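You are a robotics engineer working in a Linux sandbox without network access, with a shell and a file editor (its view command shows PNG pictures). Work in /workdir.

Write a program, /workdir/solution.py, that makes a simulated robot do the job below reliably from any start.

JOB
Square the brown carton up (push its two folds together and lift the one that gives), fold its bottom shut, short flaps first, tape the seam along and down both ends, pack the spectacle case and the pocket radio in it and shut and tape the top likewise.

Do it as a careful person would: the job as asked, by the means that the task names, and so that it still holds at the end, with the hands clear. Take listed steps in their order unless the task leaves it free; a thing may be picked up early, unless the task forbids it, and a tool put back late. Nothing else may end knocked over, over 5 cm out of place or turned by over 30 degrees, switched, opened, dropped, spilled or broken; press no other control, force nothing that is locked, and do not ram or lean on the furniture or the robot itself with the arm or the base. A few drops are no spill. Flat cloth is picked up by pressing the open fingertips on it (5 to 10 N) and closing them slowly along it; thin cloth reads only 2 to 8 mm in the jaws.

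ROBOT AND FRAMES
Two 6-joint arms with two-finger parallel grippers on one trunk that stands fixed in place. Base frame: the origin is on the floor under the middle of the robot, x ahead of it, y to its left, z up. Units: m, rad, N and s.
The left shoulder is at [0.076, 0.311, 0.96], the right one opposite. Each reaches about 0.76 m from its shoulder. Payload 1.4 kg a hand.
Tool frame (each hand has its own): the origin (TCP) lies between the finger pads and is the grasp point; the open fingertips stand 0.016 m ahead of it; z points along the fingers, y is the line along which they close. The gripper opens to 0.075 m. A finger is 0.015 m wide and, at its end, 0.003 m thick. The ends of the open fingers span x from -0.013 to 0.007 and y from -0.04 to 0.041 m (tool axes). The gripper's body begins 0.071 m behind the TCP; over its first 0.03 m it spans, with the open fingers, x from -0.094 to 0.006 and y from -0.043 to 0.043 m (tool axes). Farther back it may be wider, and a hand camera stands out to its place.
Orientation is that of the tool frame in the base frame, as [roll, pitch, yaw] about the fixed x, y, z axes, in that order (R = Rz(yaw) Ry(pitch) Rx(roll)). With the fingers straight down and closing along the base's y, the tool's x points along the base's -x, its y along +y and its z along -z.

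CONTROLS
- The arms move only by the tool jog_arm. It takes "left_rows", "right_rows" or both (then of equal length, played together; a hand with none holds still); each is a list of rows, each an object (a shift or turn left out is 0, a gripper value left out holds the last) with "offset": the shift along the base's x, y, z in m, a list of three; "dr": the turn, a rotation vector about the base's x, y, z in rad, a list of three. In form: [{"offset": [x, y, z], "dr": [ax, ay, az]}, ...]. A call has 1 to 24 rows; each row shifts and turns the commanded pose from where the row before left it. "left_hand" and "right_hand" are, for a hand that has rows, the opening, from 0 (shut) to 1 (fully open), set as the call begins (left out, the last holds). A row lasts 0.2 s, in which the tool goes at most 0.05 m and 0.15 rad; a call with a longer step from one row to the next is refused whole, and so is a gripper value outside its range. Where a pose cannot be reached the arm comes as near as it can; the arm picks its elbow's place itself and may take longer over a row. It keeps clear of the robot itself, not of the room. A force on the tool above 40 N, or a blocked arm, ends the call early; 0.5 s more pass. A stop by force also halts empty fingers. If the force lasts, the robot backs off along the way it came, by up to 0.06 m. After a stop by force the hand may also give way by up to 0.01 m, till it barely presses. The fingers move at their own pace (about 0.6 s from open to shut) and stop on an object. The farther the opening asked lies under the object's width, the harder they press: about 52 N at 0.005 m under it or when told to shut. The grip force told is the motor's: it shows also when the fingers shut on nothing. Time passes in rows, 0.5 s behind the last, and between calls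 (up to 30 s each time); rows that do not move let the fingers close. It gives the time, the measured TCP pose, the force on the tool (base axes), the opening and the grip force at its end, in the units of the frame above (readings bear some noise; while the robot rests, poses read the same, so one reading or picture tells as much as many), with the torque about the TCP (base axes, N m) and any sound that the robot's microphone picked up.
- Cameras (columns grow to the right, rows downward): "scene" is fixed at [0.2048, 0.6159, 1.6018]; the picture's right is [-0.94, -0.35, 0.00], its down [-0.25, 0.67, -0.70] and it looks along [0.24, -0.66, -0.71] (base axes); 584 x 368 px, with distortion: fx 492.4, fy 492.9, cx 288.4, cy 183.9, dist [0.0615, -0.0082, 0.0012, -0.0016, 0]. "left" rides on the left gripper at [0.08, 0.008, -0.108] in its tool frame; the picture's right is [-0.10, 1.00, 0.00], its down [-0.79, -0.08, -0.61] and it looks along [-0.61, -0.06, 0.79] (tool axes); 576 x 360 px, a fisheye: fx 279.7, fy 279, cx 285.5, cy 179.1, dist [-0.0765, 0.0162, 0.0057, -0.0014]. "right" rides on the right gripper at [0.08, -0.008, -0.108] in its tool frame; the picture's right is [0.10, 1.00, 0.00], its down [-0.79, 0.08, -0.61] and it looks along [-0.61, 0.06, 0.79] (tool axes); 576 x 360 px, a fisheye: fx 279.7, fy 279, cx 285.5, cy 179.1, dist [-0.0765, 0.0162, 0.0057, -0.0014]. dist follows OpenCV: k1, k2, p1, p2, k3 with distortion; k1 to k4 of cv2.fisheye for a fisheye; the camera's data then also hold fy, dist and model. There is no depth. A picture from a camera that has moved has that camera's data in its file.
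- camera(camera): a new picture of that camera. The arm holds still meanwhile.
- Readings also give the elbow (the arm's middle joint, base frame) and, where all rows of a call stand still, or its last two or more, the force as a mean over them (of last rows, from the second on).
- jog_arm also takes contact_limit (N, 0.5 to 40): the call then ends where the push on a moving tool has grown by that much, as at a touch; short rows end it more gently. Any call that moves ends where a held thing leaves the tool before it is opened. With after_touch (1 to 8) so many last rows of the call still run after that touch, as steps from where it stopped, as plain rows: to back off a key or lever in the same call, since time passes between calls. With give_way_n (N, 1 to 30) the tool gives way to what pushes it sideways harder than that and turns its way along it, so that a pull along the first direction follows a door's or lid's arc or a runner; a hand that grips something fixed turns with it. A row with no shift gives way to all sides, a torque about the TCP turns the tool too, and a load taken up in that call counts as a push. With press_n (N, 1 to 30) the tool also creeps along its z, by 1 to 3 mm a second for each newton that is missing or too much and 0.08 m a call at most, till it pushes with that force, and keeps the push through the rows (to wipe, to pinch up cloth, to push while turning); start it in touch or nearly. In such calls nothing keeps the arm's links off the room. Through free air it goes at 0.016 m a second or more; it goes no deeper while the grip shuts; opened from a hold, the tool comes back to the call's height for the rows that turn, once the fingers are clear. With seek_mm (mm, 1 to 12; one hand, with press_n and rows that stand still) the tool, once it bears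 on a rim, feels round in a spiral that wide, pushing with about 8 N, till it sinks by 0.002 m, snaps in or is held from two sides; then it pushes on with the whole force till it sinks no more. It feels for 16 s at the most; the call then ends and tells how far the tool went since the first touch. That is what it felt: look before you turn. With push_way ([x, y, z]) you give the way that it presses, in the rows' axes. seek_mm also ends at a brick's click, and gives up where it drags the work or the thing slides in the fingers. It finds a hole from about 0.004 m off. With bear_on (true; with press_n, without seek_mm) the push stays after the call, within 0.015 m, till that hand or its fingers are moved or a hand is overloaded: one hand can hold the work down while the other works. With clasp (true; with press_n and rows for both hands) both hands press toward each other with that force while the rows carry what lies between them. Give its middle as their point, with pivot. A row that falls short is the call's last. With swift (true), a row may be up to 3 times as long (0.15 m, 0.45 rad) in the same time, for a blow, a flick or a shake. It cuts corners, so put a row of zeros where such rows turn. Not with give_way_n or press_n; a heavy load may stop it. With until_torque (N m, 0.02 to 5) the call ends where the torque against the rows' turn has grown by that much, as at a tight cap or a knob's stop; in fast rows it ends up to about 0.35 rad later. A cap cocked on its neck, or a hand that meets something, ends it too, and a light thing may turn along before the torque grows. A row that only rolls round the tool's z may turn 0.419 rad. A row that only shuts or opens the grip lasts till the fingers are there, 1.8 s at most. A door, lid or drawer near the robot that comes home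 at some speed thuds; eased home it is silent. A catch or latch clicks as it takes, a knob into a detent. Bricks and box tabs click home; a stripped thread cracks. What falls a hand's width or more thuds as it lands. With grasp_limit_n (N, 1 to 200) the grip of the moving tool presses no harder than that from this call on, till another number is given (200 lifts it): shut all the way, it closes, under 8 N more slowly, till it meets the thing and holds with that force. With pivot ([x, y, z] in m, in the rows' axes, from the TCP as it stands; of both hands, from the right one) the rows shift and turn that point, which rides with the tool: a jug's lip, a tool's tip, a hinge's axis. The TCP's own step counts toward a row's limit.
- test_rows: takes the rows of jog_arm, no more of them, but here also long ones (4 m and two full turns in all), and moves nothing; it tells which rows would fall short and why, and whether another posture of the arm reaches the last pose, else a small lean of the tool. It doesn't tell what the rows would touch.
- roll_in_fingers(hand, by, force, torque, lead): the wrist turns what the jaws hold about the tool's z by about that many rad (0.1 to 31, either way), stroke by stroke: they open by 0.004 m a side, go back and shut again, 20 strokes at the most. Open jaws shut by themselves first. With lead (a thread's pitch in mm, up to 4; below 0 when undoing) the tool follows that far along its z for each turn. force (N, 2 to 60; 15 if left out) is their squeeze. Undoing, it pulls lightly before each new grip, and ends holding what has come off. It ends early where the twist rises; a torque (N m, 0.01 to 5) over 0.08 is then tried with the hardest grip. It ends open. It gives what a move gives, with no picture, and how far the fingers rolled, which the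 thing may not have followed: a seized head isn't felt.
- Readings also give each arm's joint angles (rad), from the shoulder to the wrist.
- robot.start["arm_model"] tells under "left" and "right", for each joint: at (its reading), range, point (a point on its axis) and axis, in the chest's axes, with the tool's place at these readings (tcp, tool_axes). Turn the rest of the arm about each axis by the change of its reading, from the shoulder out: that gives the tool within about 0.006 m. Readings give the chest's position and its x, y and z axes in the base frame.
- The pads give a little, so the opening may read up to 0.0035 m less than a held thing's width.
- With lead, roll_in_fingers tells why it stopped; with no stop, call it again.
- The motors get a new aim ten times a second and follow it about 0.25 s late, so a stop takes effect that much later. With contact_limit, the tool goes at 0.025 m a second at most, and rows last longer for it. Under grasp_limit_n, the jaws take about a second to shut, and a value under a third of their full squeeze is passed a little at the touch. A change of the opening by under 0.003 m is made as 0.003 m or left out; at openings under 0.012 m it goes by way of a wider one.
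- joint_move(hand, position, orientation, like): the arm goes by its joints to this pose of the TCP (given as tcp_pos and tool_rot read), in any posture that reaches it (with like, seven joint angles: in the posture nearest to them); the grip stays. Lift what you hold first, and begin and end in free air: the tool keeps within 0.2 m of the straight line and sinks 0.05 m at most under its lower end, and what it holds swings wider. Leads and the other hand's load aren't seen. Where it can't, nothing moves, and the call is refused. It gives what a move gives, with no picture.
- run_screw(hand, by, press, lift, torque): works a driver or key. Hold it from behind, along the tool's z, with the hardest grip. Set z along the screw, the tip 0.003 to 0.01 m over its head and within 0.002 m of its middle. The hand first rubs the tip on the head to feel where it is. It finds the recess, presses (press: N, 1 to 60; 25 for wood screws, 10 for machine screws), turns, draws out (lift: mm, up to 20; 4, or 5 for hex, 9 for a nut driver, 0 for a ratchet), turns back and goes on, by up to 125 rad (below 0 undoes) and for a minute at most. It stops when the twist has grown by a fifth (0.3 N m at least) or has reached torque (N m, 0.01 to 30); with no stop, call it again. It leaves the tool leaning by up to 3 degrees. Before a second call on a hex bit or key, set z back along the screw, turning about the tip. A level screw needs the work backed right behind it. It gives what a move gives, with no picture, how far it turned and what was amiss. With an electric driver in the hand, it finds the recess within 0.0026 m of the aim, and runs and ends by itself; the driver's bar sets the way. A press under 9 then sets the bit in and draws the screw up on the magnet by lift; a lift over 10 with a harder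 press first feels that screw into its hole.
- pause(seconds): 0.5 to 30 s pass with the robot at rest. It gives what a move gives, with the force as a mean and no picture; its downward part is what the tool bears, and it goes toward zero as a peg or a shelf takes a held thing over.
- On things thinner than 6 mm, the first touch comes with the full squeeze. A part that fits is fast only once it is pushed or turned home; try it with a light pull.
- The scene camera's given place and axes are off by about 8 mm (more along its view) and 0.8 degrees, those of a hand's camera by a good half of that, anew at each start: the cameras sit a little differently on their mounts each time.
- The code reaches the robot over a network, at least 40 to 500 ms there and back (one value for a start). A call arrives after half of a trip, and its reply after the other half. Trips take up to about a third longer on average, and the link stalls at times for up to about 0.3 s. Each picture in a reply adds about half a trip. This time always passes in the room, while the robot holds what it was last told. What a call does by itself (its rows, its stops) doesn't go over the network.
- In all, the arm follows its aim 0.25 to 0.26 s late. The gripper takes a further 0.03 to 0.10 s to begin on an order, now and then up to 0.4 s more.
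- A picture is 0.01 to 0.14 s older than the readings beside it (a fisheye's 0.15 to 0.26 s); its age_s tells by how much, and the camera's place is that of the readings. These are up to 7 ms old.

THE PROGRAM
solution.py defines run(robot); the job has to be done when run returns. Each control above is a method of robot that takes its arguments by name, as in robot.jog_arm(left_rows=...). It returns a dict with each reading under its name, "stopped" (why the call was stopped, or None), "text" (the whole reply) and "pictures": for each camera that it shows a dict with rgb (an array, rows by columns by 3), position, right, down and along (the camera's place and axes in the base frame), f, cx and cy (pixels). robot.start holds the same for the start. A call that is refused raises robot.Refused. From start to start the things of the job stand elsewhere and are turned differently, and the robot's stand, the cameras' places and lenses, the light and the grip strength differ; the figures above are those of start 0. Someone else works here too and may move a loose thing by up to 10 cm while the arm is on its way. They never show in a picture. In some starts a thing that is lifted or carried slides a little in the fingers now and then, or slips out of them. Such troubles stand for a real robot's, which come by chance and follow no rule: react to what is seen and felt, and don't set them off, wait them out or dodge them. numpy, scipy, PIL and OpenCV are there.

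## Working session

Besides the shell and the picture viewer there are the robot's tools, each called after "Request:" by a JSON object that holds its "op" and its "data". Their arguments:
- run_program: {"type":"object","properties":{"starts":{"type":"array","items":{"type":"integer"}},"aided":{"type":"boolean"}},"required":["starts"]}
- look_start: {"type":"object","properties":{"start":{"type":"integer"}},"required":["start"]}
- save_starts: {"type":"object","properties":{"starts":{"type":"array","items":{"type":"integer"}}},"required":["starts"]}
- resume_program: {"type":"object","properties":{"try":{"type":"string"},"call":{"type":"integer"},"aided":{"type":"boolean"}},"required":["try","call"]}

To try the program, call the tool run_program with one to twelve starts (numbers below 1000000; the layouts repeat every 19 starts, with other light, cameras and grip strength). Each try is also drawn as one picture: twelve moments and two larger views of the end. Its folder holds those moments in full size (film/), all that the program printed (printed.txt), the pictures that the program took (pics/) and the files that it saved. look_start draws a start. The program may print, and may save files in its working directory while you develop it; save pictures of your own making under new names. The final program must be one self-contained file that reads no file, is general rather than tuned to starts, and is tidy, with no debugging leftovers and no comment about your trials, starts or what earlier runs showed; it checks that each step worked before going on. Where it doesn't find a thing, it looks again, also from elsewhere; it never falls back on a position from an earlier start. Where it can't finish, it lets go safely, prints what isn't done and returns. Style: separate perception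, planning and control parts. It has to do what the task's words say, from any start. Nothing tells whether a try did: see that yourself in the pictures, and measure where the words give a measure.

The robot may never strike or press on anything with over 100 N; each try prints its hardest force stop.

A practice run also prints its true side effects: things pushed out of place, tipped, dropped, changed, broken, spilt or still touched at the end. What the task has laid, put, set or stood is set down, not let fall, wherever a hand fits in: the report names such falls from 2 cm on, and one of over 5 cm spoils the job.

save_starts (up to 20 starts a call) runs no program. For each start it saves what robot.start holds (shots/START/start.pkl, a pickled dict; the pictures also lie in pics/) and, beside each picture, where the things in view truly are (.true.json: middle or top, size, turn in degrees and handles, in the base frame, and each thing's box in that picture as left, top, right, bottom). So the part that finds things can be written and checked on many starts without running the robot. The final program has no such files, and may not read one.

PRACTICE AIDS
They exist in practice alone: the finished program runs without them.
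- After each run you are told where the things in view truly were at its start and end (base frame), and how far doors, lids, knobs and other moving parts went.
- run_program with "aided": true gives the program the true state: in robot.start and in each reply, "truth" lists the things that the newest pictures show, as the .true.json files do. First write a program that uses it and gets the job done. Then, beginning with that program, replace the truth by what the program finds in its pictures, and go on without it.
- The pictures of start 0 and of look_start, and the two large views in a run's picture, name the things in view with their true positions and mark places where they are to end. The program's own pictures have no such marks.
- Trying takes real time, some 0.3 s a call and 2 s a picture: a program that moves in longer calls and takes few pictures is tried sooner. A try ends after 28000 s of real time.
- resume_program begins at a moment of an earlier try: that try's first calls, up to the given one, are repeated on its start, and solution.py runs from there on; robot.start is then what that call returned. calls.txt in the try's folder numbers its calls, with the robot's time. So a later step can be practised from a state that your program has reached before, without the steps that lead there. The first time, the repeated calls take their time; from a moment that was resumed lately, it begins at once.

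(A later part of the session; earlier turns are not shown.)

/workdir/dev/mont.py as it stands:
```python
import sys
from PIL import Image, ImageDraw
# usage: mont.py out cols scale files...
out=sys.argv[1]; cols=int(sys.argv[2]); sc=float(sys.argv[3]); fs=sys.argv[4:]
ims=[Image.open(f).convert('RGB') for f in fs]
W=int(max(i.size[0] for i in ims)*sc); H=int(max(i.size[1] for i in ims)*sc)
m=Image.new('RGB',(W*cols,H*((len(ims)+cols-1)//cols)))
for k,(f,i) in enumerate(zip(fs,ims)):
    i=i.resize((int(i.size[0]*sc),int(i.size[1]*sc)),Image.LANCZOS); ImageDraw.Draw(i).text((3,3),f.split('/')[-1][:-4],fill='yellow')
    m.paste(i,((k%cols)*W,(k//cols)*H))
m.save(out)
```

```bash
cd /workdir; cat dev/src/6_control.py; ls runs/130_start1044/pics | wc -l; ls runs/130_start1044/film
```

```text
# ======================================================================================================================
# Control
# ======================================================================================================================
class Arms:
    """Drives the soft arms. Their commands lead the aims by what the wanted force, the load and friction take."""
    MOST_BIAS, MOST_LEAD = np.array([0.04, 0.04, 0.04, 0.1, 0.1, 0.1]), 0.115

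    def __init__(self, robot, calibration):
        self.robot, self.calibration, self.reading = robot, calibration, robot.start
        self.command = {hand: read_pose(self.reading, hand) for hand in HANDS}
        self.aim = {hand: Aim(*self.pose(hand), at=ZERO) for hand in HANDS}
        self.bias = {hand: np.zeros(6) for hand in HANDS}
        self.load = {hand: None for hand in HANDS}
        self.sounds, self.adrift = '', set()

    def pose(self, hand):
        offsets, shift = self.calibration.offsets(hand)
        tcp, axes = ARMS[hand].pose(read_joints(self.reading, hand) + offsets)
        return tcp + shift, axes

    def point(self, hand, at=TIP):
        tcp, axes = self.pose(hand)
        return tcp + axes @ at

    def joints(self, hand):
        return ARMS[hand].solve(*self.pose(hand))[0]

    def gap(self, hand):
        return self.reading[hand + '_finger_gap']

    def grips(self, hand, kind):
        """Whether the fingers are as far apart as such a thing is wide, or a little more if it sits askew."""
        return -0.006 < self.gap(hand) - kind.width < 0.2 * kind.width + 0.002

    def shape(self, hand, gap=0.0):
        """Spheres round the hand and what it carries, in the tool frame."""
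        return self.load[hand].shape() if self.load[hand] else hand_spheres(max(gap, self.gap(hand)))

    def spheres(self, hand):
        return ARMS[hand].spheres(self.joints(hand), self.shape(hand))

    def held(self, hand):
        return self.load[hand].held(*self.pose(hand))

    def call(self, control, **arguments):
        try:
            reply = getattr(self.robot, control)(**arguments)
        except self.robot.Refused as refusal:
            raise Trouble(f'the robot refused a call: {refusal}') from None
        if 'left_tcp_pos' in reply:
            self.reading = reply
        self.sounds += str(reply.get('heard', ''))
        return reply

    def wait(self, seconds):
        self.call('pause', seconds=seconds)

    def move(self, control, **arguments):
        """A call that moves the arms. If it falls short they sag off their commands, which are then only guessed."""
        reply = self.call(control, **arguments)
        if reply['stopped'] or any('out of reach' in key for key in reply):
            self.command, self.adrift = {hand: read_pose(self.reading, hand) for hand in HANDS}, set(HANDS)
            raise Trouble(reply['stopped'] or 'a pose was out of reach')

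    def set_command(self, hand, command):
        """Sets a hand's command outright; the arm goes there by its joints."""
        self.move('joint_move', hand=hand, position=command[0].tolist(), like=self.reading[hand + '_joint angles'],
                  orientation=Rotation.from_matrix(command[1]).as_euler('xyz').tolist())
        self.command[hand] = command
        self.adrift.discard(hand)

    def anchor(self, hand):
        """Replaces a command that is only guessed by the one that holds the hand at its aim, if the robot will."""
        if hand in self.adrift:
            with suppress(Trouble):
                self.set_command(hand, self.lead(hand, self.aim[hand]))

    def jog(self, rows, **options):
        """Plays rows for the hands. At their end a mere load can make an arm count as blocked; that is undone."""
        wanted = dict(self.command)
        for hand in rows:
            for row in rows[hand]:
                wanted[hand] = wanted[hand][0] + row['offset'], turned(np.array(row['dr'])) @ wanted[hand][1]
        try:
            self.move('jog_arm', **{hand + '_rows': rows[hand] for hand in rows}, **options)
        except Trouble as stop:
            sagging = [hand for hand in rows
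                       if self.load[hand] and f'row {len(rows[hand])} ({hand} hand): the arm was blocked' in str(stop)]
            if not sagging:
                raise
            self.set_command(sagging[0], wanted[sagging[0]])
            self.follow({OTHER[sagging[0]]: [wanted[OTHER[sagging[0]]]]}, 0.01)
        self.command = wanted

    def follow(self, paths, step, **options):
        """Takes the commands of the hands through their lists of poses, in rows of at most `step`."""
        rows = {hand: [] for hand in paths}
        last = {hand: self.command[hand] for hand in paths}
        for poses in zip(*paths.values()):
            moves = [(to[0] - at[0], turn_between(at[1], to[1])) for at, to in zip(last.values(), poses)]
            count = int(max(max(norm(shift) / step, norm(turn) / 0.145) for shift, turn in moves)) + 1
            for hand, (shift, turn) in zip(paths, moves):
                rows[hand] += [{'offset': (shift / count).tolist(), 'dr': (turn / count).tolist()}] * count
            last = dict(zip(paths, poses))
        for first in range(0, max(map(len, rows.values())), 24):
            self.jog({hand: rows[hand][first:first + 24] for hand in rows}, **options)

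    def lead(self, hand, aim):
        """The command that brings the tool to an aim."""
        arm, load = ARMS[hand], self.load[hand]
        offsets, shift = self.calibration.offsets(hand)
        q = arm.solve(*aim.moved(-shift).pose())[0]
        ahead = self.bias[hand] - offsets + arm.lead(q, aim.at, aim.bearable(hand, self.MOST_LEAD).force)
        if load:
            ahead = ahead + arm.lead(q, load.in_tool(load.kind.MASS_CENTRE), load.kind.WEIGHT * UP)
        return arm.pose(np.clip(q + ahead, arm.LOW + 0.01, arm.HIGH - 0.01))

    def send(self, aims, step=0.02, **options):
        """Moves each hand through its list of aims. Gives how far each is off its last aim."""
        self.aim.update({hand: path[-1] for hand, path in aims.items()})
        self.follow({hand: [self.lead(hand, aim) for aim in path] for hand, path in aims.items()}, step, **options)
        return {hand: self.point(hand, path[-1].at) - path[-1].point for hand, path in aims.items()}

    def learn(self, hand, excused=ZERO):
        """Takes most of the hand's error into its commands, but for the part that is due to what it touches."""
        wanted = ARMS[hand].solve(*self.aim[hand].moved(excused).pose())[0]
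        self.bias[hand] = np.clip(self.bias[hand] + 0.7 * (wanted - self.joints(hand)), -self.MOST_BIAS, self.MOST_BIAS)

    def sweep(self, aims_at, values, step=0.02):
        """Moves the hands through the aims that a function gives them for each of the values."""
        stations = [aims_at(value) for value in values]
        return self.send({hand: [aims[hand] for aims in stations] for hand in stations[0]}, step)

    def track(self, aims_at, values, step=0.02, feel=ZERO):
        """Sweeps and learns; in the direction `feel` the hands' places are left to what they touch."""
        errors = self.sweep(aims_at, values, step)
        for hand, error in errors.items():
            self.learn(hand, feel * (error @ feel))
        return errors

    def reach(self, aims, step=0.02, within=0.003):
        """Goes straight to one aim for each hand, in free air, and trims."""
        for _ in range(3):
            errors = self.track(lambda _: aims, range(2), step)
            if max(norm(error) for error in errors.values()) < within:
                break

    def grip(self, hand, gap, rows=5, **options):
        self.follow({hand: [self.command[hand]] * rows}, 0.01, **{hand + '_hand': gap / OPEN}, **options)

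    def travel(self, hand, aim, boxes, gap=None):
        """Goes to an aim round the boxes and the other arm, slowly where they are near. The fingers go to `gap`."""
        self.anchor(hand)
        arm, here, shape, other = ARMS[hand], self.joints(hand), self.shape(hand, gap or 0.0), self.spheres(OTHER[hand])
        goal, margin = arm.solve(*aim.pose())
        way = route(arm, here, goal, shape, boxes, other)
        if margin < 0 or way is None:
            raise Trouble(f'the {hand} hand finds no way to {aim.point.round(2)}')
        joints = np.vstack([np.linspace(first, last, 150) for first, last in zip([here, *way], way)])
        tcp, axes = arm.pose(joints)
        moves = np.maximum(norm(np.diff(tcp, axis=0)), 0.3 * norm(turn_between(axes[:-1], axes[1:])))
        free = room(arm.spheres(joints[1:], shape), boxes, other).min(-1)
        rows = np.cumsum(moves / np.clip(0.55 * free, 0.014, 0.037))
        path = [Aim(tcp[k], axes[k], at=ZERO) for k in np.searchsorted(rows, np.arange(1, rows[-1]))]
        self.bias[hand] = np.zeros(6)
        self.send({hand: path + [aim]}, 0.048, **({} if gap is None else {hand + '_hand': gap / OPEN}))


class Roller:
    """Runs the tape gun's roller over a carton by feel. `felt` is how far the carton has proved to be off its place."""

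    def __init__(self, arms, seam):
        self.arms, self.seam, self.felt, self.error = arms, seam, ZERO, ZERO

    def roll(self, *stations, feel=ZERO, step=0.01, heed=0.008):
        """Rolls through the stations, feeling for the carton in the direction `feel`. Gives the sounds on the way."""
        def aims_at(station):
            aim = self.seam.rolling(*station)
            return {'right': aim.moved(self.felt, aim.force)}

        self.arms.sounds = ''
        self.error = self.arms.track(aims_at, stations * (2 if len(stations) == 1 else 1), step, feel)['right']
        self.felt = np.clip(self.felt + feel * np.clip(self.error @ feel, -heed, heed), -0.025, 0.025)
        note('roll', stations[-1], self.error @ self.seam.carton.axes, self.felt @ self.seam.carton.axes, np.degrees(turn_between(self.seam.rolling(*stations[-1]).axes, self.arms.pose('right')[1]) @ self.seam.carton.axes).round(), (self.arms.reading['right_force'] @ self.seam.carton.axes).round(), self.arms.sounds)
        if norm(self.error) > 0.045:
            raise Trouble('the roller has left its way')
        return self.arms.sounds

    def roll_each(self, stations, **options):
        return ''.join(self.roll(station, **options) for station in stations)


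class Eyes:
    """Takes the pictures and keeps the world up to date with them."""

    def __init__(self, arms, world):
        self.arms, self.world, self.calibration, self.tints = arms, world, arms.calibration, {}

    def view(self, name, picture, reading):
        joints = {hand: read_joints(reading, hand) for hand in HANDS}
        shapes = {hand: hand_spheres(reading[hand + '_finger_gap']) for hand in HANDS}
        robot = np.vstack([ARMS[hand].spheres(joints[hand], shapes[hand]) for hand in HANDS])
        view = View(name, picture, joints.get(name), robot, self.tints.get(name))
        self.tints[name] = view.tint
        return self.calibration.correct(view)

    def shoot(self, names=HANDS + ('scene',)):
        self.arms.wait(0.5)
        return [self.view(name, self.arms.call('camera', camera=name)['pictures'][name], self.arms.reading)
                for name in names]

    def first_views(self):
        """New views and those from the start; the open fingers in them tell where the hands' cameras sit."""
        start = self.arms.robot.start
        views = self.shoot()
        views += [self.view(name, picture, start) for name, picture in start['pictures'].items()]
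        for hand in HANDS:
            self.calibration.mount[hand] = mount_shift(hand, [view for view in views if view.name == hand])
        return [self.calibration.correct(view) for view in views]

    def survey(self, views):
        """Looks for all things anywhere on the table. Tells whether those of the job were found."""
        things = [search(views, Carton(0.48, -0.2, -90, corner=2), (0.2, 0.35, 90))[0],
                  search(views, Gun(0.48, -0.45, 0), (0.2, 0.45, 180))[0]]
        for view in views:
            if view.name in HANDS:
                align(view, things)
        sightings = self.calibration.fit(views, things, [], (14, 10, 7, 5, 3, 3))
        self.calibration.learn(sightings[0])
        things = [sighting.thing for sighting in sightings]
        views = [self.calibration.correct(view) for view in views]
        radio = search(views, Radio(0.48, 0.15, 0), (0.2, 0.3, 90))[0]
        things += [radio, search(views, Case(radio.x, radio.y, radio.yaw), (0.2, 0.2, 90))[0]]
        sightings = self.calibration.fit(views, things, [])
        self.calibration.learn(sightings[0])
        carton, gun, radio, case = (sighting.thing for sighting in sightings)
        tray = search(views, Tray(*(radio.place + case.place)[:2] / 2, case.yaw), (0.06, 0.06, 30))[0]
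        leaflet = search(views, Leaflet(0.7, -0.15, -90), (0.18, 0.3, 40))[0]
        carton = carton.at(carton.place, wrap(carton.yaw + 90, 180) - 90)
        for thing in (carton, gun.at(gun.place, wrap(gun.yaw)), radio, case, tray, leaflet):
            self.world.put(thing)
        self.world.front = table_edge(views, np.array([0.05, -0.5, 0]), heading(0), 0.6 * heading(90))[0]
        corner = np.array([self.world.front + 0.02, tray.y + 0.62, 0])
        self.world.left = table_edge(views, corner, heading(-90), 0.15 * heading(0))[1]
        note('survey', [s.agreement for s in sightings], self.world.things, self.world.front, self.world.left)
        return all(sighting.agreement > 0.42 for sighting in sightings)

    def sighting(self, views, guess, screens, spread=None):
        """Fits a thing to the views, after a search within a spread if one is given.

        Brown things behind a standing carton can draw its flaps away, so it is fitted once more, closely.
        """
        views = [self.calibration.correct(view) for view in views]
        guess = search(views, guess, spread, screens)[0] if spread else guess
        wide = self.calibration.fit(views, [guess], screens, (20, 14, 9, 6, 4, 3))[0]
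        if not isinstance(guess, Carton) or guess.lying:
            return wide
        close = self.calibration.fit(views, [guess.at(wide.thing.place, wide.thing.yaw)], screens, (9, 6, 4, 3))[0]
        return close if close.agreement > wide.agreement - 0.03 else wide

    def locate(self, name, views, wary=False):
        """Fits a thing where it should be, else near there, in each state that it may be in. Tells if it was found.

        It takes more proof that the thing has another side up; in a wary look also that it is elsewhere.
        """
        def credit(sighting):
            return sighting.worth + 0.06 * (sighting.thing.axes[2] @ expected.axes[2] > 0.7)

        expected, screens, found = self.world.things[name], self.world.surroundings(name), []
        screens += self.world.carton.parts() if name != Carton.name else []
        screens += [box for hand in HANDS if self.arms.load[hand] for box in self.arms.held(hand).parts()]
        states = (expected, *self.world.otherwise[name])
        for guesses, spread in ((states, None), (dict.fromkeys([*states, *expected.fallen()]), expected.roaming)):
            found += [self.sighting(views, guess, screens, spread) for guess in guesses]
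            best = max(found, key=credit)
            note('locate', name, found[-len(guesses):])
            if best.worth > 0.78:
                break
        if best.worth < (0.72 if wary and best.thing.apart(expected) >= 0.02 else 0.55):
            return False
        self.calibration.learn(best)
        self.world.put(best.thing)
        return True

    def locate_load(self, hand, views):
        """Finds how a thing sits in the fingers. Tells whether it was seen."""
        reaches = (30, 20, 14, 9, 6, 4, 3)
        held, agreement, _, _ = self.calibration.fit(views, [self.arms.held(hand)], self.world.obstacles(), reaches)[0]
        tcp, axes = self.arms.pose(hand)
        note('load', agreement, (tcp - held.centre) @ held.axes - self.arms.load[hand].point, np.degrees(turn_between(held.axes.T @ axes, self.arms.load[hand].axes)))
        if agreement > 0.5:
            self.arms.load[hand] = Grasp(held.kind, (tcp - held.centre) @ held.axes, held.axes.T @ axes)
        return agreement > 0.5


322
00_0s.png
01_84s.png
02_211s.png
03_341s.png
04_443s.png
05_609s.png
06_754s.png
07_835s.png
08_883s.png
09_922s.png
10_975s.png
11_1026s.png
```

View /workdir/runs/130_start1044/film.png

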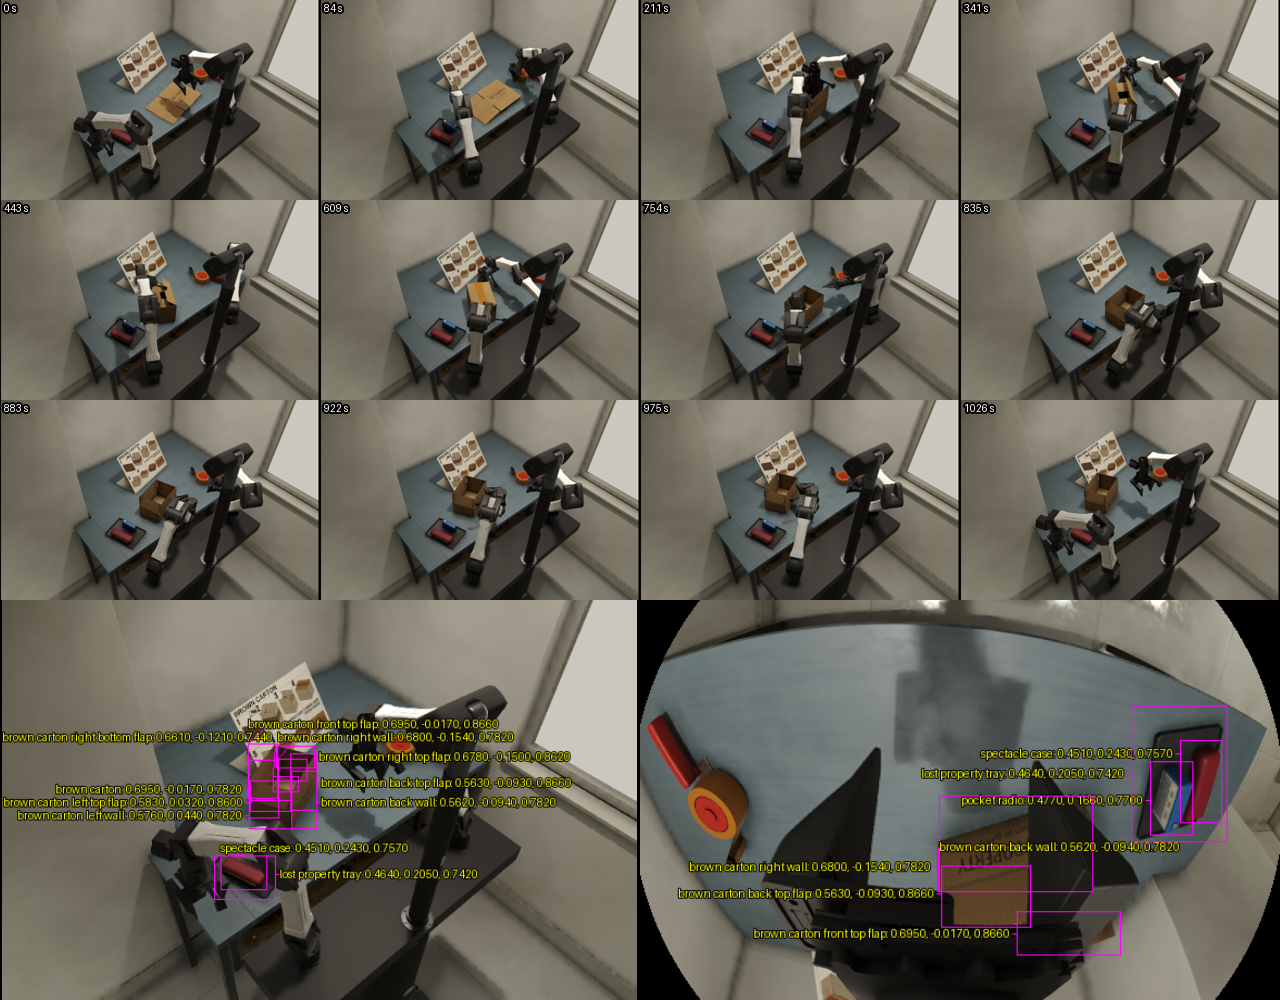

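```bash
cd /workdir; sed -n 250,335p dev/src/7_skills.py; grep -n "class Clasping" -A150 dev/src/5_planning.py | head -210
```

```text
                    for hand, side in SIDES.items()}

        planned, axes = self.approach(Carton.name, plan, 0.0)
        clasping, half, reached = replace(planned, carton=self.world.carton), planned.apart, 0
        self.world.put(clasping.outcome, clasping.carton)
        self.arms.reach(aims_at(0, 0.02), within=0.01)
        self.arms.reach(aims_at(0, 0.007), within=0.004)
        for share in [0, 0, *clasping.stops, 1]:
            errors = self.arms.sweep(aims_at, thirds(reached, share))
            along, reached = clasping.along(share), share
            wider = (errors['right'] - errors['left']) @ along / 2
            half += wider
            note('clasp', share, half, errors['left'], errors['right'])
            if abs(half - clasping.apart) > 0.012:
                raise Trouble('the carton is not between the fingertips')
            for hand, side in SIDES.items():
                self.arms.learn(hand, side * wider * along)
        self.arms.sweep(lambda off: aims_at(1, off), [1e-4, 0.015, 0.035])

    # -------------------------------------------------------------------------------------------------------- folding
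    def fold(self, *choices):
        """Of several choices of strokes for the hands, makes the easiest; the fingertips stay on the flaps."""
        def plan(carton):
            others = {OTHER[hand]: self.arms.spheres(hand) for hand in self.holding}
            strokes, axes = easiest_strokes(carton, choices, self.world.surroundings(), others)
            aims = {hand: Aim(stroke.touch(carton, 0, 0.025)[0], axes[hand](0)) for hand, stroke in strokes.items()}
            return aims, (strokes, axes)

        def aim(hand, bend, off=0.0):
            point, normal = strokes[hand].touch(carton, bend, off)
            turn = axes[hand](bend / full_bend(carton, {hand: strokes[hand]}))
            return Aim(point, turn, strokes[hand].force(carton, bend) * (off == 0), tip_toward(turn, -normal))

        strokes, axes = self.approach(Carton.name, plan, 0.0)
        carton = self.world.carton
        full = full_bend(carton, strokes)
        self.arms.reach({hand: aim(hand, 0, 0.012) for hand in strokes}, within=0.004)
        bends = [0, *np.linspace(0, full, 2 + int(full / 11)), full + 2]
        for first, last in pairwise(bends):
            errors = self.arms.sweep(lambda bend: {hand: aim(hand, bend) for hand in strokes}, thirds(first, last))
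            for hand, stroke in strokes.items():
                self.arms.learn(hand, errors[hand] * UP * stroke.holds(carton, last))
                reached = min(last, full_bend(carton, {hand: stroke}))
                back = [aim(hand, bend, 0.001).moved(0.012 * UP) for bend in np.linspace(reached, reached / 3, 10)]
                rise = (carton.centre[2] + 0.142 - back[-1].point[2]) * UP - 0.025 * back[-1].axes[:, 2] * [1, 1, 0]
                self.holding[hand] = back + [back[-1].moved(rise)]
            lag = max(errors[hand] @ stroke.touch(carton, last)[1] for hand, stroke in strokes.items())
            note('fold', last, lag * 1000, *errors.values(), *(self.arms.reading[hand + '_force'] for hand in strokes))
            if lag > 0.015:
                raise Trouble('a flap does not fold')
        self.world.put(carton.folded({stroke.wall: stroke.angle for stroke in strokes.values()}))

    def crease(self, wall):
        """Bends a long flap in so far that it stays over the short flaps' edges."""
        def plan(carton):
            creasing = Creasing(carton, wall).choose_slant(self.world.surroundings(), self.arms.spheres('right'))
            return {'left': creasing.aim(carton.flaps[wall], 0.06)}, creasing.slant

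        arms, slant = self.arms, self.approach(Carton.name, plan, Creasing.GAP)
        carton = self.world.carton
        creasing, start = Creasing(carton, wall, slant), carton.flaps[wall]
        self.world.put(carton, carton.folded({wall: Creasing.RESTING}), carton.folded({wall: 0}))
        arms.reach({'left': creasing.aim(start, 0.045)}, within=0.004)
        arms.reach({'left': creasing.aim(start)}, 0.012, 0.004)
        arms.grip('left', 0.0, 7, grasp_limit_n=40)
        note('crease', 0, arms.gap('left'))
        self.feel_pinch('flap')
        for first, last in pairwise([*np.linspace(start, Creasing.DEEPEST, 7), Creasing.DEEPEST]):
            arms.track(lambda angle: {'left': creasing.aim(angle, force=-3 * cos(angle) * UP)}, thirds(first, last))
            note('crease', last, arms.gap('left'), arms.point('left', ZERO) - creasing.aim(last).point, arms.reading['left_force'])
        arms.wait(4)
        note('peek', 'creased')
        arms.sweep(lambda angle: {'left': creasing.aim(angle)}, np.linspace(Creasing.DEEPEST, Creasing.RESTING, 6))
        arms.grip('left', 0.02, grasp_limit_n=200)
        arms.send({'left': [creasing.aim(Creasing.RESTING, back) for back in (0.01, 0.06)]})
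        self.world.put(carton.folded({wall: Creasing.RESTING}))

    def let_go(self, *hands):
        """Takes the hands off what they hold, back the way they came."""
        self.arms.send({hand: self.holding.pop(hand) for hand in hands})

    # ------------------------------------------------------------------------------------------- taking and laying down
    def pick_up(self, hand, grasp, thing, skewed):
        """Grips a thing from close before it, in a grasp or a skewed form of it, and lifts it a little.

        If the fingers prove to have caught the tray's rim as well, they grip higher.
340:class Clasping:
341-    """A move of the carton between two fingertips on opposite walls, each `apart` from its middle.
342-
343-    For a share of the move, `way` gives the point between the tips, their yaw and the carton's boxes. The tips press
344-    with `force`, turn by the rotation vector `spin` and are trimmed at the `stops`. `outcome` is the carton afterwards.
345-    """
346-    carton: Carton
347-
348-    def along(self, share):
349-        return heading(self.way(share)[1])
350-
351-    def spot(self, hand, share, half):
352-        return self.way(share)[0] + SIDES[hand] * half * self.along(share)
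353-
354-    def attitudes(self, boxes):
355-        """Each hand's axes as a function of the share, and how easy they are."""
356-        shares, offs = (0, 0, 0.25, 0.5, 0.75, 1, 1), (0.035, 0.005, 0.005, 0.005, 0.005, 0.005, 0.035)
357-        scenes, along = [self.way(share)[2] + boxes for share in shares], np.array([*map(self.along, shares)])
358-        axes, eases = {}, {}
359-        for hand, side in SIDES.items():
360-            points = [self.spot(hand, share, self.apart + off) for share, off in zip(shares, offs)]
361-            axes[hand], eases[hand] = attitude(hand, points, shares, scenes, ways=-side * along, spin=self.spin)
362-        return axes, min(eases.values())
363-
364-
365-@dataclass(frozen=True)
366-class Sliding(Clasping):
367-    """The carton slides to its `outcome`. An open one is taken low, where the push neither topples nor shears it."""
368-    outcome: Carton
369-    by_long_walls: bool = False
370-
371-    @property
372-    def apart(self):
373-        return SIDE if self.by_long_walls else END
374-
375-    def force(self, share):
376-        return 7.0 if self.carton.shut else 5.0
377-
378-    @property
379-    def spin(self):
380-        return np.radians(self.outcome.yaw - self.carton.yaw) * UP
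381-
382-    @property
383-    def stops(self):
384-        return np.linspace(0, 1, 2 + int(self.carton.apart(self.outcome) / 0.025))[1:]
385-
386-    def way(self, share):
387-        there = self.carton.toward(self.outcome, share)
388-        below = 0.0 if there.shut else 0.052 if there.lying else 0.015
389-        return there.centre - below * UP, there.yaw - 90 * self.by_long_walls, there.hull()
390-
391-
392-def sliding_for(carton, target, boxes):
393-    """Toward a place by the end walls, unless the long walls face the hands and are the easier to take."""
394-    by_ends = Sliding(carton, carton.toward(target, 1))
395-    if carton.yaw < -36:
396-        return by_ends
397-    by_long_walls = Sliding(carton, carton.at(target.place, max(target.yaw, -45)), True)
398-    return max(by_ends, by_long_walls, key=lambda sliding: min(sliding.attitudes(boxes)[1], 0.6))
399-
400-
401-class Tipping(Clasping):
402-    """The standing carton turns away from the robot till it lies on a long wall.
403-
404-    The hands lift it with a light squeeze and turn it with a firm one. They keep its lower edge just off the table
405-    even if it trails them.
406-    """
407-    apart, stops = END, (0.02, 0.04, 0.06, *np.linspace(0, 1, 9)[1:])
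408-
409-    def force(self, share):
410-        return np.interp(share, [0.06, 0.125], [8.0, 12.0])
411-
412-    @property
413-    def spin(self):
414-        return -np.pi / 2 * self.carton.along
415-
416-    @property
417-    def outcome(self):
418-        return Carton(*(self.carton.place + 0.04 * self.carton.across)[:2], self.carton.yaw, shut=True)
419-
420-    def way(self, share):
421-        carton, tilt = self.carton, 90 * share
422-        axes = carton.axes @ about(0, -np.radians(tilt))
423-        rise = max(SIDE * sin(t) + carton.depth * cos(t) for t in (tilt, tilt * share ** 0.6))
424-        rise += np.interp(share, [0, 0.06, 0.6, 1], [0, 0.018, 0.01, 0])
425-        middle = carton.toward(self.outcome, share).place + (TABLE + rise) * UP
426-        return middle - 0.025 * axes[:, 1], carton.yaw, [Box(middle, axes, np.array([END, SIDE, carton.depth]))]
427-
428-
429-class Creasing:
430-    """How the left hand bends a long flap in by its left corner. That takes no push, so the carton stays put."""
431-    GAP, DEEPEST, RESTING = 0.036, 62, 32
432-
433-    def __init__(self, carton, wall, slant=None):
434-        self.carton, self.wall, self.slant = carton, wall, slant
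435-
436-    def tool_pose(self, angle, back, slant):
437-        return pinching(self.carton.centre, self.carton.axes, self.wall, angle, slant, -0.092 - back * sin(slant),
438-                        0.055 + back * cos(slant))
439-
440-    def aim(self, angle, back=0.0, force=ZERO):
441-        return Aim(*self.tool_pose(angle, back, self.slant), force, ZERO)
442-
443-    def choose_slant(self, boxes, other):
444-        stations, slants = ((0, 0.06), (0, 0), (30, 0), (self.DEEPEST, 0), (self.RESTING, 0.06)), np.arange(40, 91, 2.0)
445-        boxes = boxes + [part for number, part in enumerate(self.carton.parts()) if number != 3 * self.wall + 1]
446-        tcp, axes = (np.stack(part, 1) for part in zip(*(self.tool_pose(*at, slants) for at in stations)))
447-        scores = overall(ease('left', tcp, axes, [boxes] * len(stations), hand_spheres(CARD), other))
448-        note('creasing', scores.max(), slants[np.argmax(scores)])
449-        self.slant = slants[np.argmax(scores)]
450-        return self
451-
452-
453-@dataclass(frozen=True, eq=False)
454-class Grasp:
455-    """How the tool sits on a kind of thing: the TCP and the tool's axes in the thing's own frame."""
456-    kind: type
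457-    point: np.ndarray
458-    axes: np.ndarray
459-
460-    BACK = 0.1
461-
462-    @property
463-    def opening(self):
464-        return min(self.kind.width + 0.035, OPEN)
465-
466-    def in_tool(self, points):
467-        return (points - self.point) @ self.axes
468-
469-    def shape(self):
470-        """Spheres round the hand and the thing, in the tool frame."""
471-        spheres = self.kind.own_spheres()
472-        spheres[:, :3] = self.in_tool(spheres[:, :3])
473-        return np.vstack([hand_spheres(self.kind.width), spheres])
474-
475-    def held(self, tcp, axes):
476-        """The thing in a hand with that pose."""
477-        return Held(self.kind, tcp + axes @ self.in_tool(ZERO), axes @ self.axes.T)
478-
479-    def on(self, thing, up=0.0, force=ZERO):
480-        """The aim that holds the thing where it is, or above that."""
481-        return Aim(thing.centre + up * UP, thing.axes @ self.axes, force, self.in_tool(ZERO))
482-
483-    def before(self, thing, back=BACK):
484-        """The aim from which the open fingers go straight to the thing, and from which their camera sees it."""
485-        aim = self.on(thing)
486-        return aim.moved(-back * unit(aim.axes[:, 2] - 0.15 * UP))
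487-
488-    def stations(self, thing):
489-        """The aims before, at and after the taking of a thing."""
490-        return [self.before(thing), self.on(thing), self.on(thing, 0.06)]
```

```bash
cd /workdir; head -3 runs/130_start1044/calls.txt | cut -c1-300; awk '{print}' runs/130_start1044/calls.txt | cut -c1-110 | awk '{ if ($0 ~ /camera/ && $0 ~ /scene/) print }' | head -80; ls runs/130_start1044/pics | grep scene.png | tr '\n' ' '
```

```text
1 3.0 s jog_arm
2 5.1 s jog_arm
3 6.4 s pause
000_scene.png 007_scene.png 015_scene.png 026_scene.png 035_scene.png 052_scene.png 059_scene.png 078_scene.png 086_scene.png 105_scene.png 112_scene.png 142_scene.png 164_scene.png 184_scene.png 190_scene.png 206_scene.png 214_scene.png 230_scene.png 234_scene.png 239_scene.png 244_scene.png 262_scene.png 268_scene.png 281_scene.png 286_scene.png 347_scene.png 353_scene.png 368_scene.png 375_scene.png 396_scene.png 403_scene.png 410_scene.png 422_scene.png 428_scene.png 443_scene.png 449_scene.png 461_scene.png 467_scene.png 478_scene.png 485_scene.png 496_scene.png 502_scene.png 512_scene.png 518_scene.png 528_scene.png 534_scene.png 544_scene.png 550_scene.png 560_scene.png 566_scene.png 576_scene.png 581_scene.png 586_scene.png 603_scene.png 
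```

```bash
cd /workdir; P=runs/130_start1044/pics; python dev/mont.py /tmp/a.png 3 0.85 $P/368_scene.png $P/375_scene.png $P/396_scene.png $P/403_scene.png $P/410_scene.png $P/422_scene.png $P/428_scene.png $P/443_scene.png $P/449_scene.png; sed -n 365,430p runs/130_start1044/calls.txt | cut -c1-60 | paste - - - 
```

```text
365 682.0 s camera	366 682.4 s camera	367 683.0 s camera
368 689.2 s jog_arm	369 695.1 s jog_arm	370 698.2 s jog_arm
371 699.5 s pause	372 699.8 s camera	373 700.2 s camera
374 700.7 s camera	375 702.9 s jog_arm	376 704.3 s jog_arm
377 706.0 s jog_arm	378 707.4 s jog_arm	379 708.8 s jog_arm
380 710.2 s jog_arm	381 711.7 s jog_arm	382 713.7 s jog_arm
383 715.0 s pause	384 715.2 s camera	385 715.7 s camera
386 716.1 s camera	387 726.1 s jog_arm	388 730.5 s jog_arm
389 731.8 s pause	390 732.1 s camera	391 732.6 s camera
392 733.1 s camera	393 735.2 s jog_arm	394 736.5 s jog_arm
395 738.3 s jog_arm	396 739.8 s jog_arm	397 741.1 s jog_arm
398 742.6 s jog_arm	399 744.0 s jog_arm	400 745.8 s pause
401 747.2 s jog_arm	402 749.0 s jog_arm	403 751.0 s jog_arm
404 752.3 s pause	405 752.6 s camera	406 753.1 s camera
407 753.5 s camera	408 763.3 s jog_arm	409 767.5 s jog_arm
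410 768.9 s pause	411 769.2 s camera	412 769.6 s camera
413 770.1 s camera	414 772.4 s jog_arm	415 773.6 s jog_arm
416 775.2 s jog_arm	417 776.6 s jog_arm	418 778.0 s jog_arm
419 779.5 s jog_arm	420 781.0 s jog_arm	421 782.8 s jog_arm
422 784.1 s pause	423 784.4 s camera	424 784.8 s camera
425 785.2 s camera	426 792.0 s jog_arm	427 795.6 s jog_arm
428 796.9 s pause	429 797.1 s camera	430 797.8 s camera
```

```bash
cd /workdir; sed -n 1,215p dev/src/3_things.py
```

```text
# ======================================================================================================================
# The things' models
# ======================================================================================================================
CARD = 0.0033
HALF_LENGTH, HALF_WIDTH, HALF_HEIGHT, FLAP = 0.11, 0.075, 0.0456, 0.0764
END, SIDE, RIM = HALF_LENGTH + CARD, HALF_WIDTH + CARD, HALF_HEIGHT + CARD
LEFT, RIGHT, NEAR, FAR = range(4)
OUTWARD = np.array([(-1.0, 0, 0), (1.0, 0, 0), (0, -1.0, 0), (0, 1.0, 0)])
HINGE_HEIGHT = np.array([0.0416, 0.0416, HALF_HEIGHT, HALF_HEIGHT])


@dataclass(frozen=True)
class Thing:
    """Something on the table. It is made of boxes (`parts`) with rounded edges and shows in one `colour`.

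    `leeway` is how far each of its parameters may be off, `roaming` how far round its place it is sought. `probes` are
    points in its own level frame, each set with the colour that it shows; `HUB` is the middle of the most striking.
    `PLAIN` is about the share of its outline that shows in its colour.
    """
    x: float
    y: float
    yaw: float

    HUB, PLAIN, rounding = ZERO, 1.0, 0.0
    leeway, roaming = (0.05, 0.05, 20.0), (0.12, 0.12, 35)

    @property
    def place(self):
        return np.array([self.x, self.y, 0.0])

    @property
    def along(self):
        return heading(self.yaw)

    @property
    def across(self):
        return heading(self.yaw + 90)

    @property
    def axes(self):
        return yawed(self.yaw)

    def at(self, place, yaw):
        return replace(self, x=place[0], y=place[1], yaw=yaw)

    def toward(self, other, share):
        return self.at(self.place + share * (other.place - self.place), self.yaw + share * (other.yaw - self.yaw))

    def apart(self, other):
        """How far the other lies from this one, a degree of turn counting as two millimetres."""
        return np.hypot(norm(other.place - self.place), 0.002 * (other.yaw - self.yaw))

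    def varied(self, by):
        return replace(self, x=self.x + by[0], y=self.y + by[1], yaw=self.yaw + by[2])

    def hull(self):
        return self.parts()

    def fallen(self):
        """The other states that the thing may be in after it has slipped out of the fingers here."""
        return ()


def lattice(xs, ys, z):
    return np.array([(x, y, z) for x in xs for y in ys])


def ring(half_x, half_y, z):
    return np.vstack([lattice(np.linspace(-half_x, half_x, 7), (-half_y, half_y), z),
                      lattice((-half_x, half_x), np.linspace(-half_y, half_y, 6)[1:-1], z)])


@dataclass(frozen=True)
class Carton(Thing):
    """The carton, standing or lying on a long wall with one mouth toward the robot.

    Its x axis runs along it to the right, its z axis out of the upper (or near) mouth. `corner` is the angle between
    its walls, `flaps` are the angles by which the flaps of that mouth are folded in, `shut` tells of the other mouth.
    """
    lying: bool = True
    corner: float = 90.0
    flaps: tuple = (0.0, 0.0, 0.0, 0.0)
    shut: bool = False

    name, colour = 'carton', 'brown'

    @property
    def leeway(self):
        corner = 0.1 if self.shut else 12.0 if self.lying and self.corner > 6 else 2.0
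        return (0.05, 0.05, 20.0, corner) + (1.0 if self.lying else 10.0,) * 4

    def varied(self, by):
        return replace(super().varied(by), corner=self.corner + by[3], flaps=tuple(np.add(self.flaps, by[4:])))

    def probes(self):
        corners = lattice((-0.85, 0, 0.85), (-0.88, 0, 0.88), 0)
        return [(np.vstack([b.centre + corners * b.half @ b.axes.T for b in self.at(ZERO, 0).parts()]), 'brown')]

    @property
    def axes(self):
        return yawed(self.yaw) @ about(0, np.pi / 2 * self.lying)

    @property
    def depth(self):
        """From the middle to the lower (or far) end."""
        return RIM if self.shut else HALF_HEIGHT + FLAP

    @property
    def centre(self):
        standing = CARD + HALF_WIDTH * sin(self.corner) if self.lying else self.depth
        return self.place + (TABLE + standing) * UP

    @property
    def top(self):
        return self.centre + RIM * UP

    def folded(self, angles):
        """The carton with some of its flaps, given by wall, at other angles."""
        return replace(self, flaps=tuple(angles.get(wall, angle) for wall, angle in enumerate(self.flaps)))

    def holds(self, thing):
        along, across, _ = np.abs((thing.place - self.place) @ self.axes)
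        return not self.lying and along < HALF_LENGTH and across < HALF_WIDTH

    def hinge(self, wall):
        """The middle of a wall's inner face and that face's outward normal, in the carton's own frame."""
        slant = np.array([cos(self.corner), sin(self.corner), 0.0])
        if wall in (NEAR, FAR):
            return OUTWARD[wall][1] * HALF_WIDTH * slant, OUTWARD[wall]
        return OUTWARD[wall] * HALF_LENGTH, OUTWARD[wall][0] * np.cross(slant, UP)

    def flap(self, wall, angle, mouth=1):
        """A flap's hinge, its direction from there and its outer face's normal, in the carton's own frame."""
        middle, out = self.hinge(wall)
        way = mouth * UP * cos(angle) - out * sin(angle)
        return middle + mouth * HINGE_HEIGHT[wall] * UP, way, out * cos(angle) + mouth * UP * sin(angle)

    def on_flap(self, wall, angle, reach, side=0.0):
        """A point on a flap's outer face, `reach` from the hinge and `side` along it, and the face's normal."""
        hinge, way, normal = self.flap(wall, angle)
        point = hinge + reach * way + CARD * normal + side * np.array([wall >= NEAR, wall < NEAR, 0])
        return self.centre + self.axes @ point, self.axes @ normal

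    def own_parts(self):
        """For each wall: the wall, its upper flap and its lower one."""
        boxes = []
        for wall in range(4):
            middle, out = self.hinge(wall)
            half = HALF_WIDTH if wall < NEAR else HALF_LENGTH
            boxes.append(Box(middle + out * CARD / 2, frame(out, UP), np.array([HINGE_HEIGHT[wall], half, CARD / 2])))
            for mouth, angle in ((1, self.flaps[wall]), (-1, 90 * self.shut)):
                hinge, way, normal = self.flap(wall, angle, mouth)
                boxes.append(Box(hinge + way * FLAP / 2 + normal * CARD / 2, frame(normal, way),
                                 np.array([FLAP / 2, half - 0.002, CARD / 2])))
        return boxes

    def parts(self):
        return placed(self.own_parts(), self.centre, self.axes)

    def hull(self):
        rise = HALF_HEIGHT + CARD + FLAP * max(cos(min(self.flaps)), 0)
        half = np.array([END + HALF_WIDTH * abs(cos(self.corner)), HALF_WIDTH * sin(self.corner) + CARD,
                         (rise + self.depth) / 2])
        return placed([Box((rise - self.depth) / 2 * UP, np.eye(3), half)], self.centre, self.axes)


@dataclass(frozen=True)
class Item(Thing):
    """A block-shaped thing that stands on a surface at height `base`; its x axis is its long one."""
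    base: float = TABLE + 0.004
    lean: float = 0.0

    WEIGHT, SQUEEZE, MASS_CENTRE, roaming = 1.2, 25, ZERO, (0.2, 0.2, 90)

    @property
    def centre(self):
        return self.place + (self.base + self.half[2]) * UP

    @property
    def axes(self):
        return yawed(self.yaw) @ about(0, np.radians(self.lean))

    @classmethod
    def own_spheres(cls):
        """Spheres round the item, and round where it may droop to in the fingers."""
        radius = min(cls.half[1:])
        length, width, height = np.subtract(cls.half, radius)
        xs, ys = np.linspace(-length, length, 4), np.unique([-width, width])
        centres = np.vstack([lattice(xs, ys, height), lattice(xs, ys, -height - 0.04)])
        return np.column_stack([centres, np.full(len(centres), radius)])

    @classmethod
    def own_parts(cls):
        return [Box(ZERO, np.eye(3), np.array(cls.half))]

    def parts(self):
        return placed(self.own_parts(), self.centre, self.axes)

    def probes(self):
        layers = [lattice(np.linspace(-0.88, 0.88, 9), (-0.6, 0, 0.6), level) * self.half for level in (2, 0.8)]
        return [(layer + (self.base - 0.4 * self.rounding) * UP, self.colour) for layer in layers]

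    def fallen(self):
        return [kind(self.x, self.y, self.yaw) for kind in Item.__subclasses__() if kind.name == self.name]


class Case(Item):
    name, colour, half, rounding, width = 'spectacle case', 'red', (0.075, 0.026, 0.018), 0.0115, 0.052


class Radio(Item):
    name, colour, half, rounding, width = 'pocket radio', 'blue', (0.05, 0.015, 0.0285), 0.004, 0.03
    PLAIN = 0.82
```

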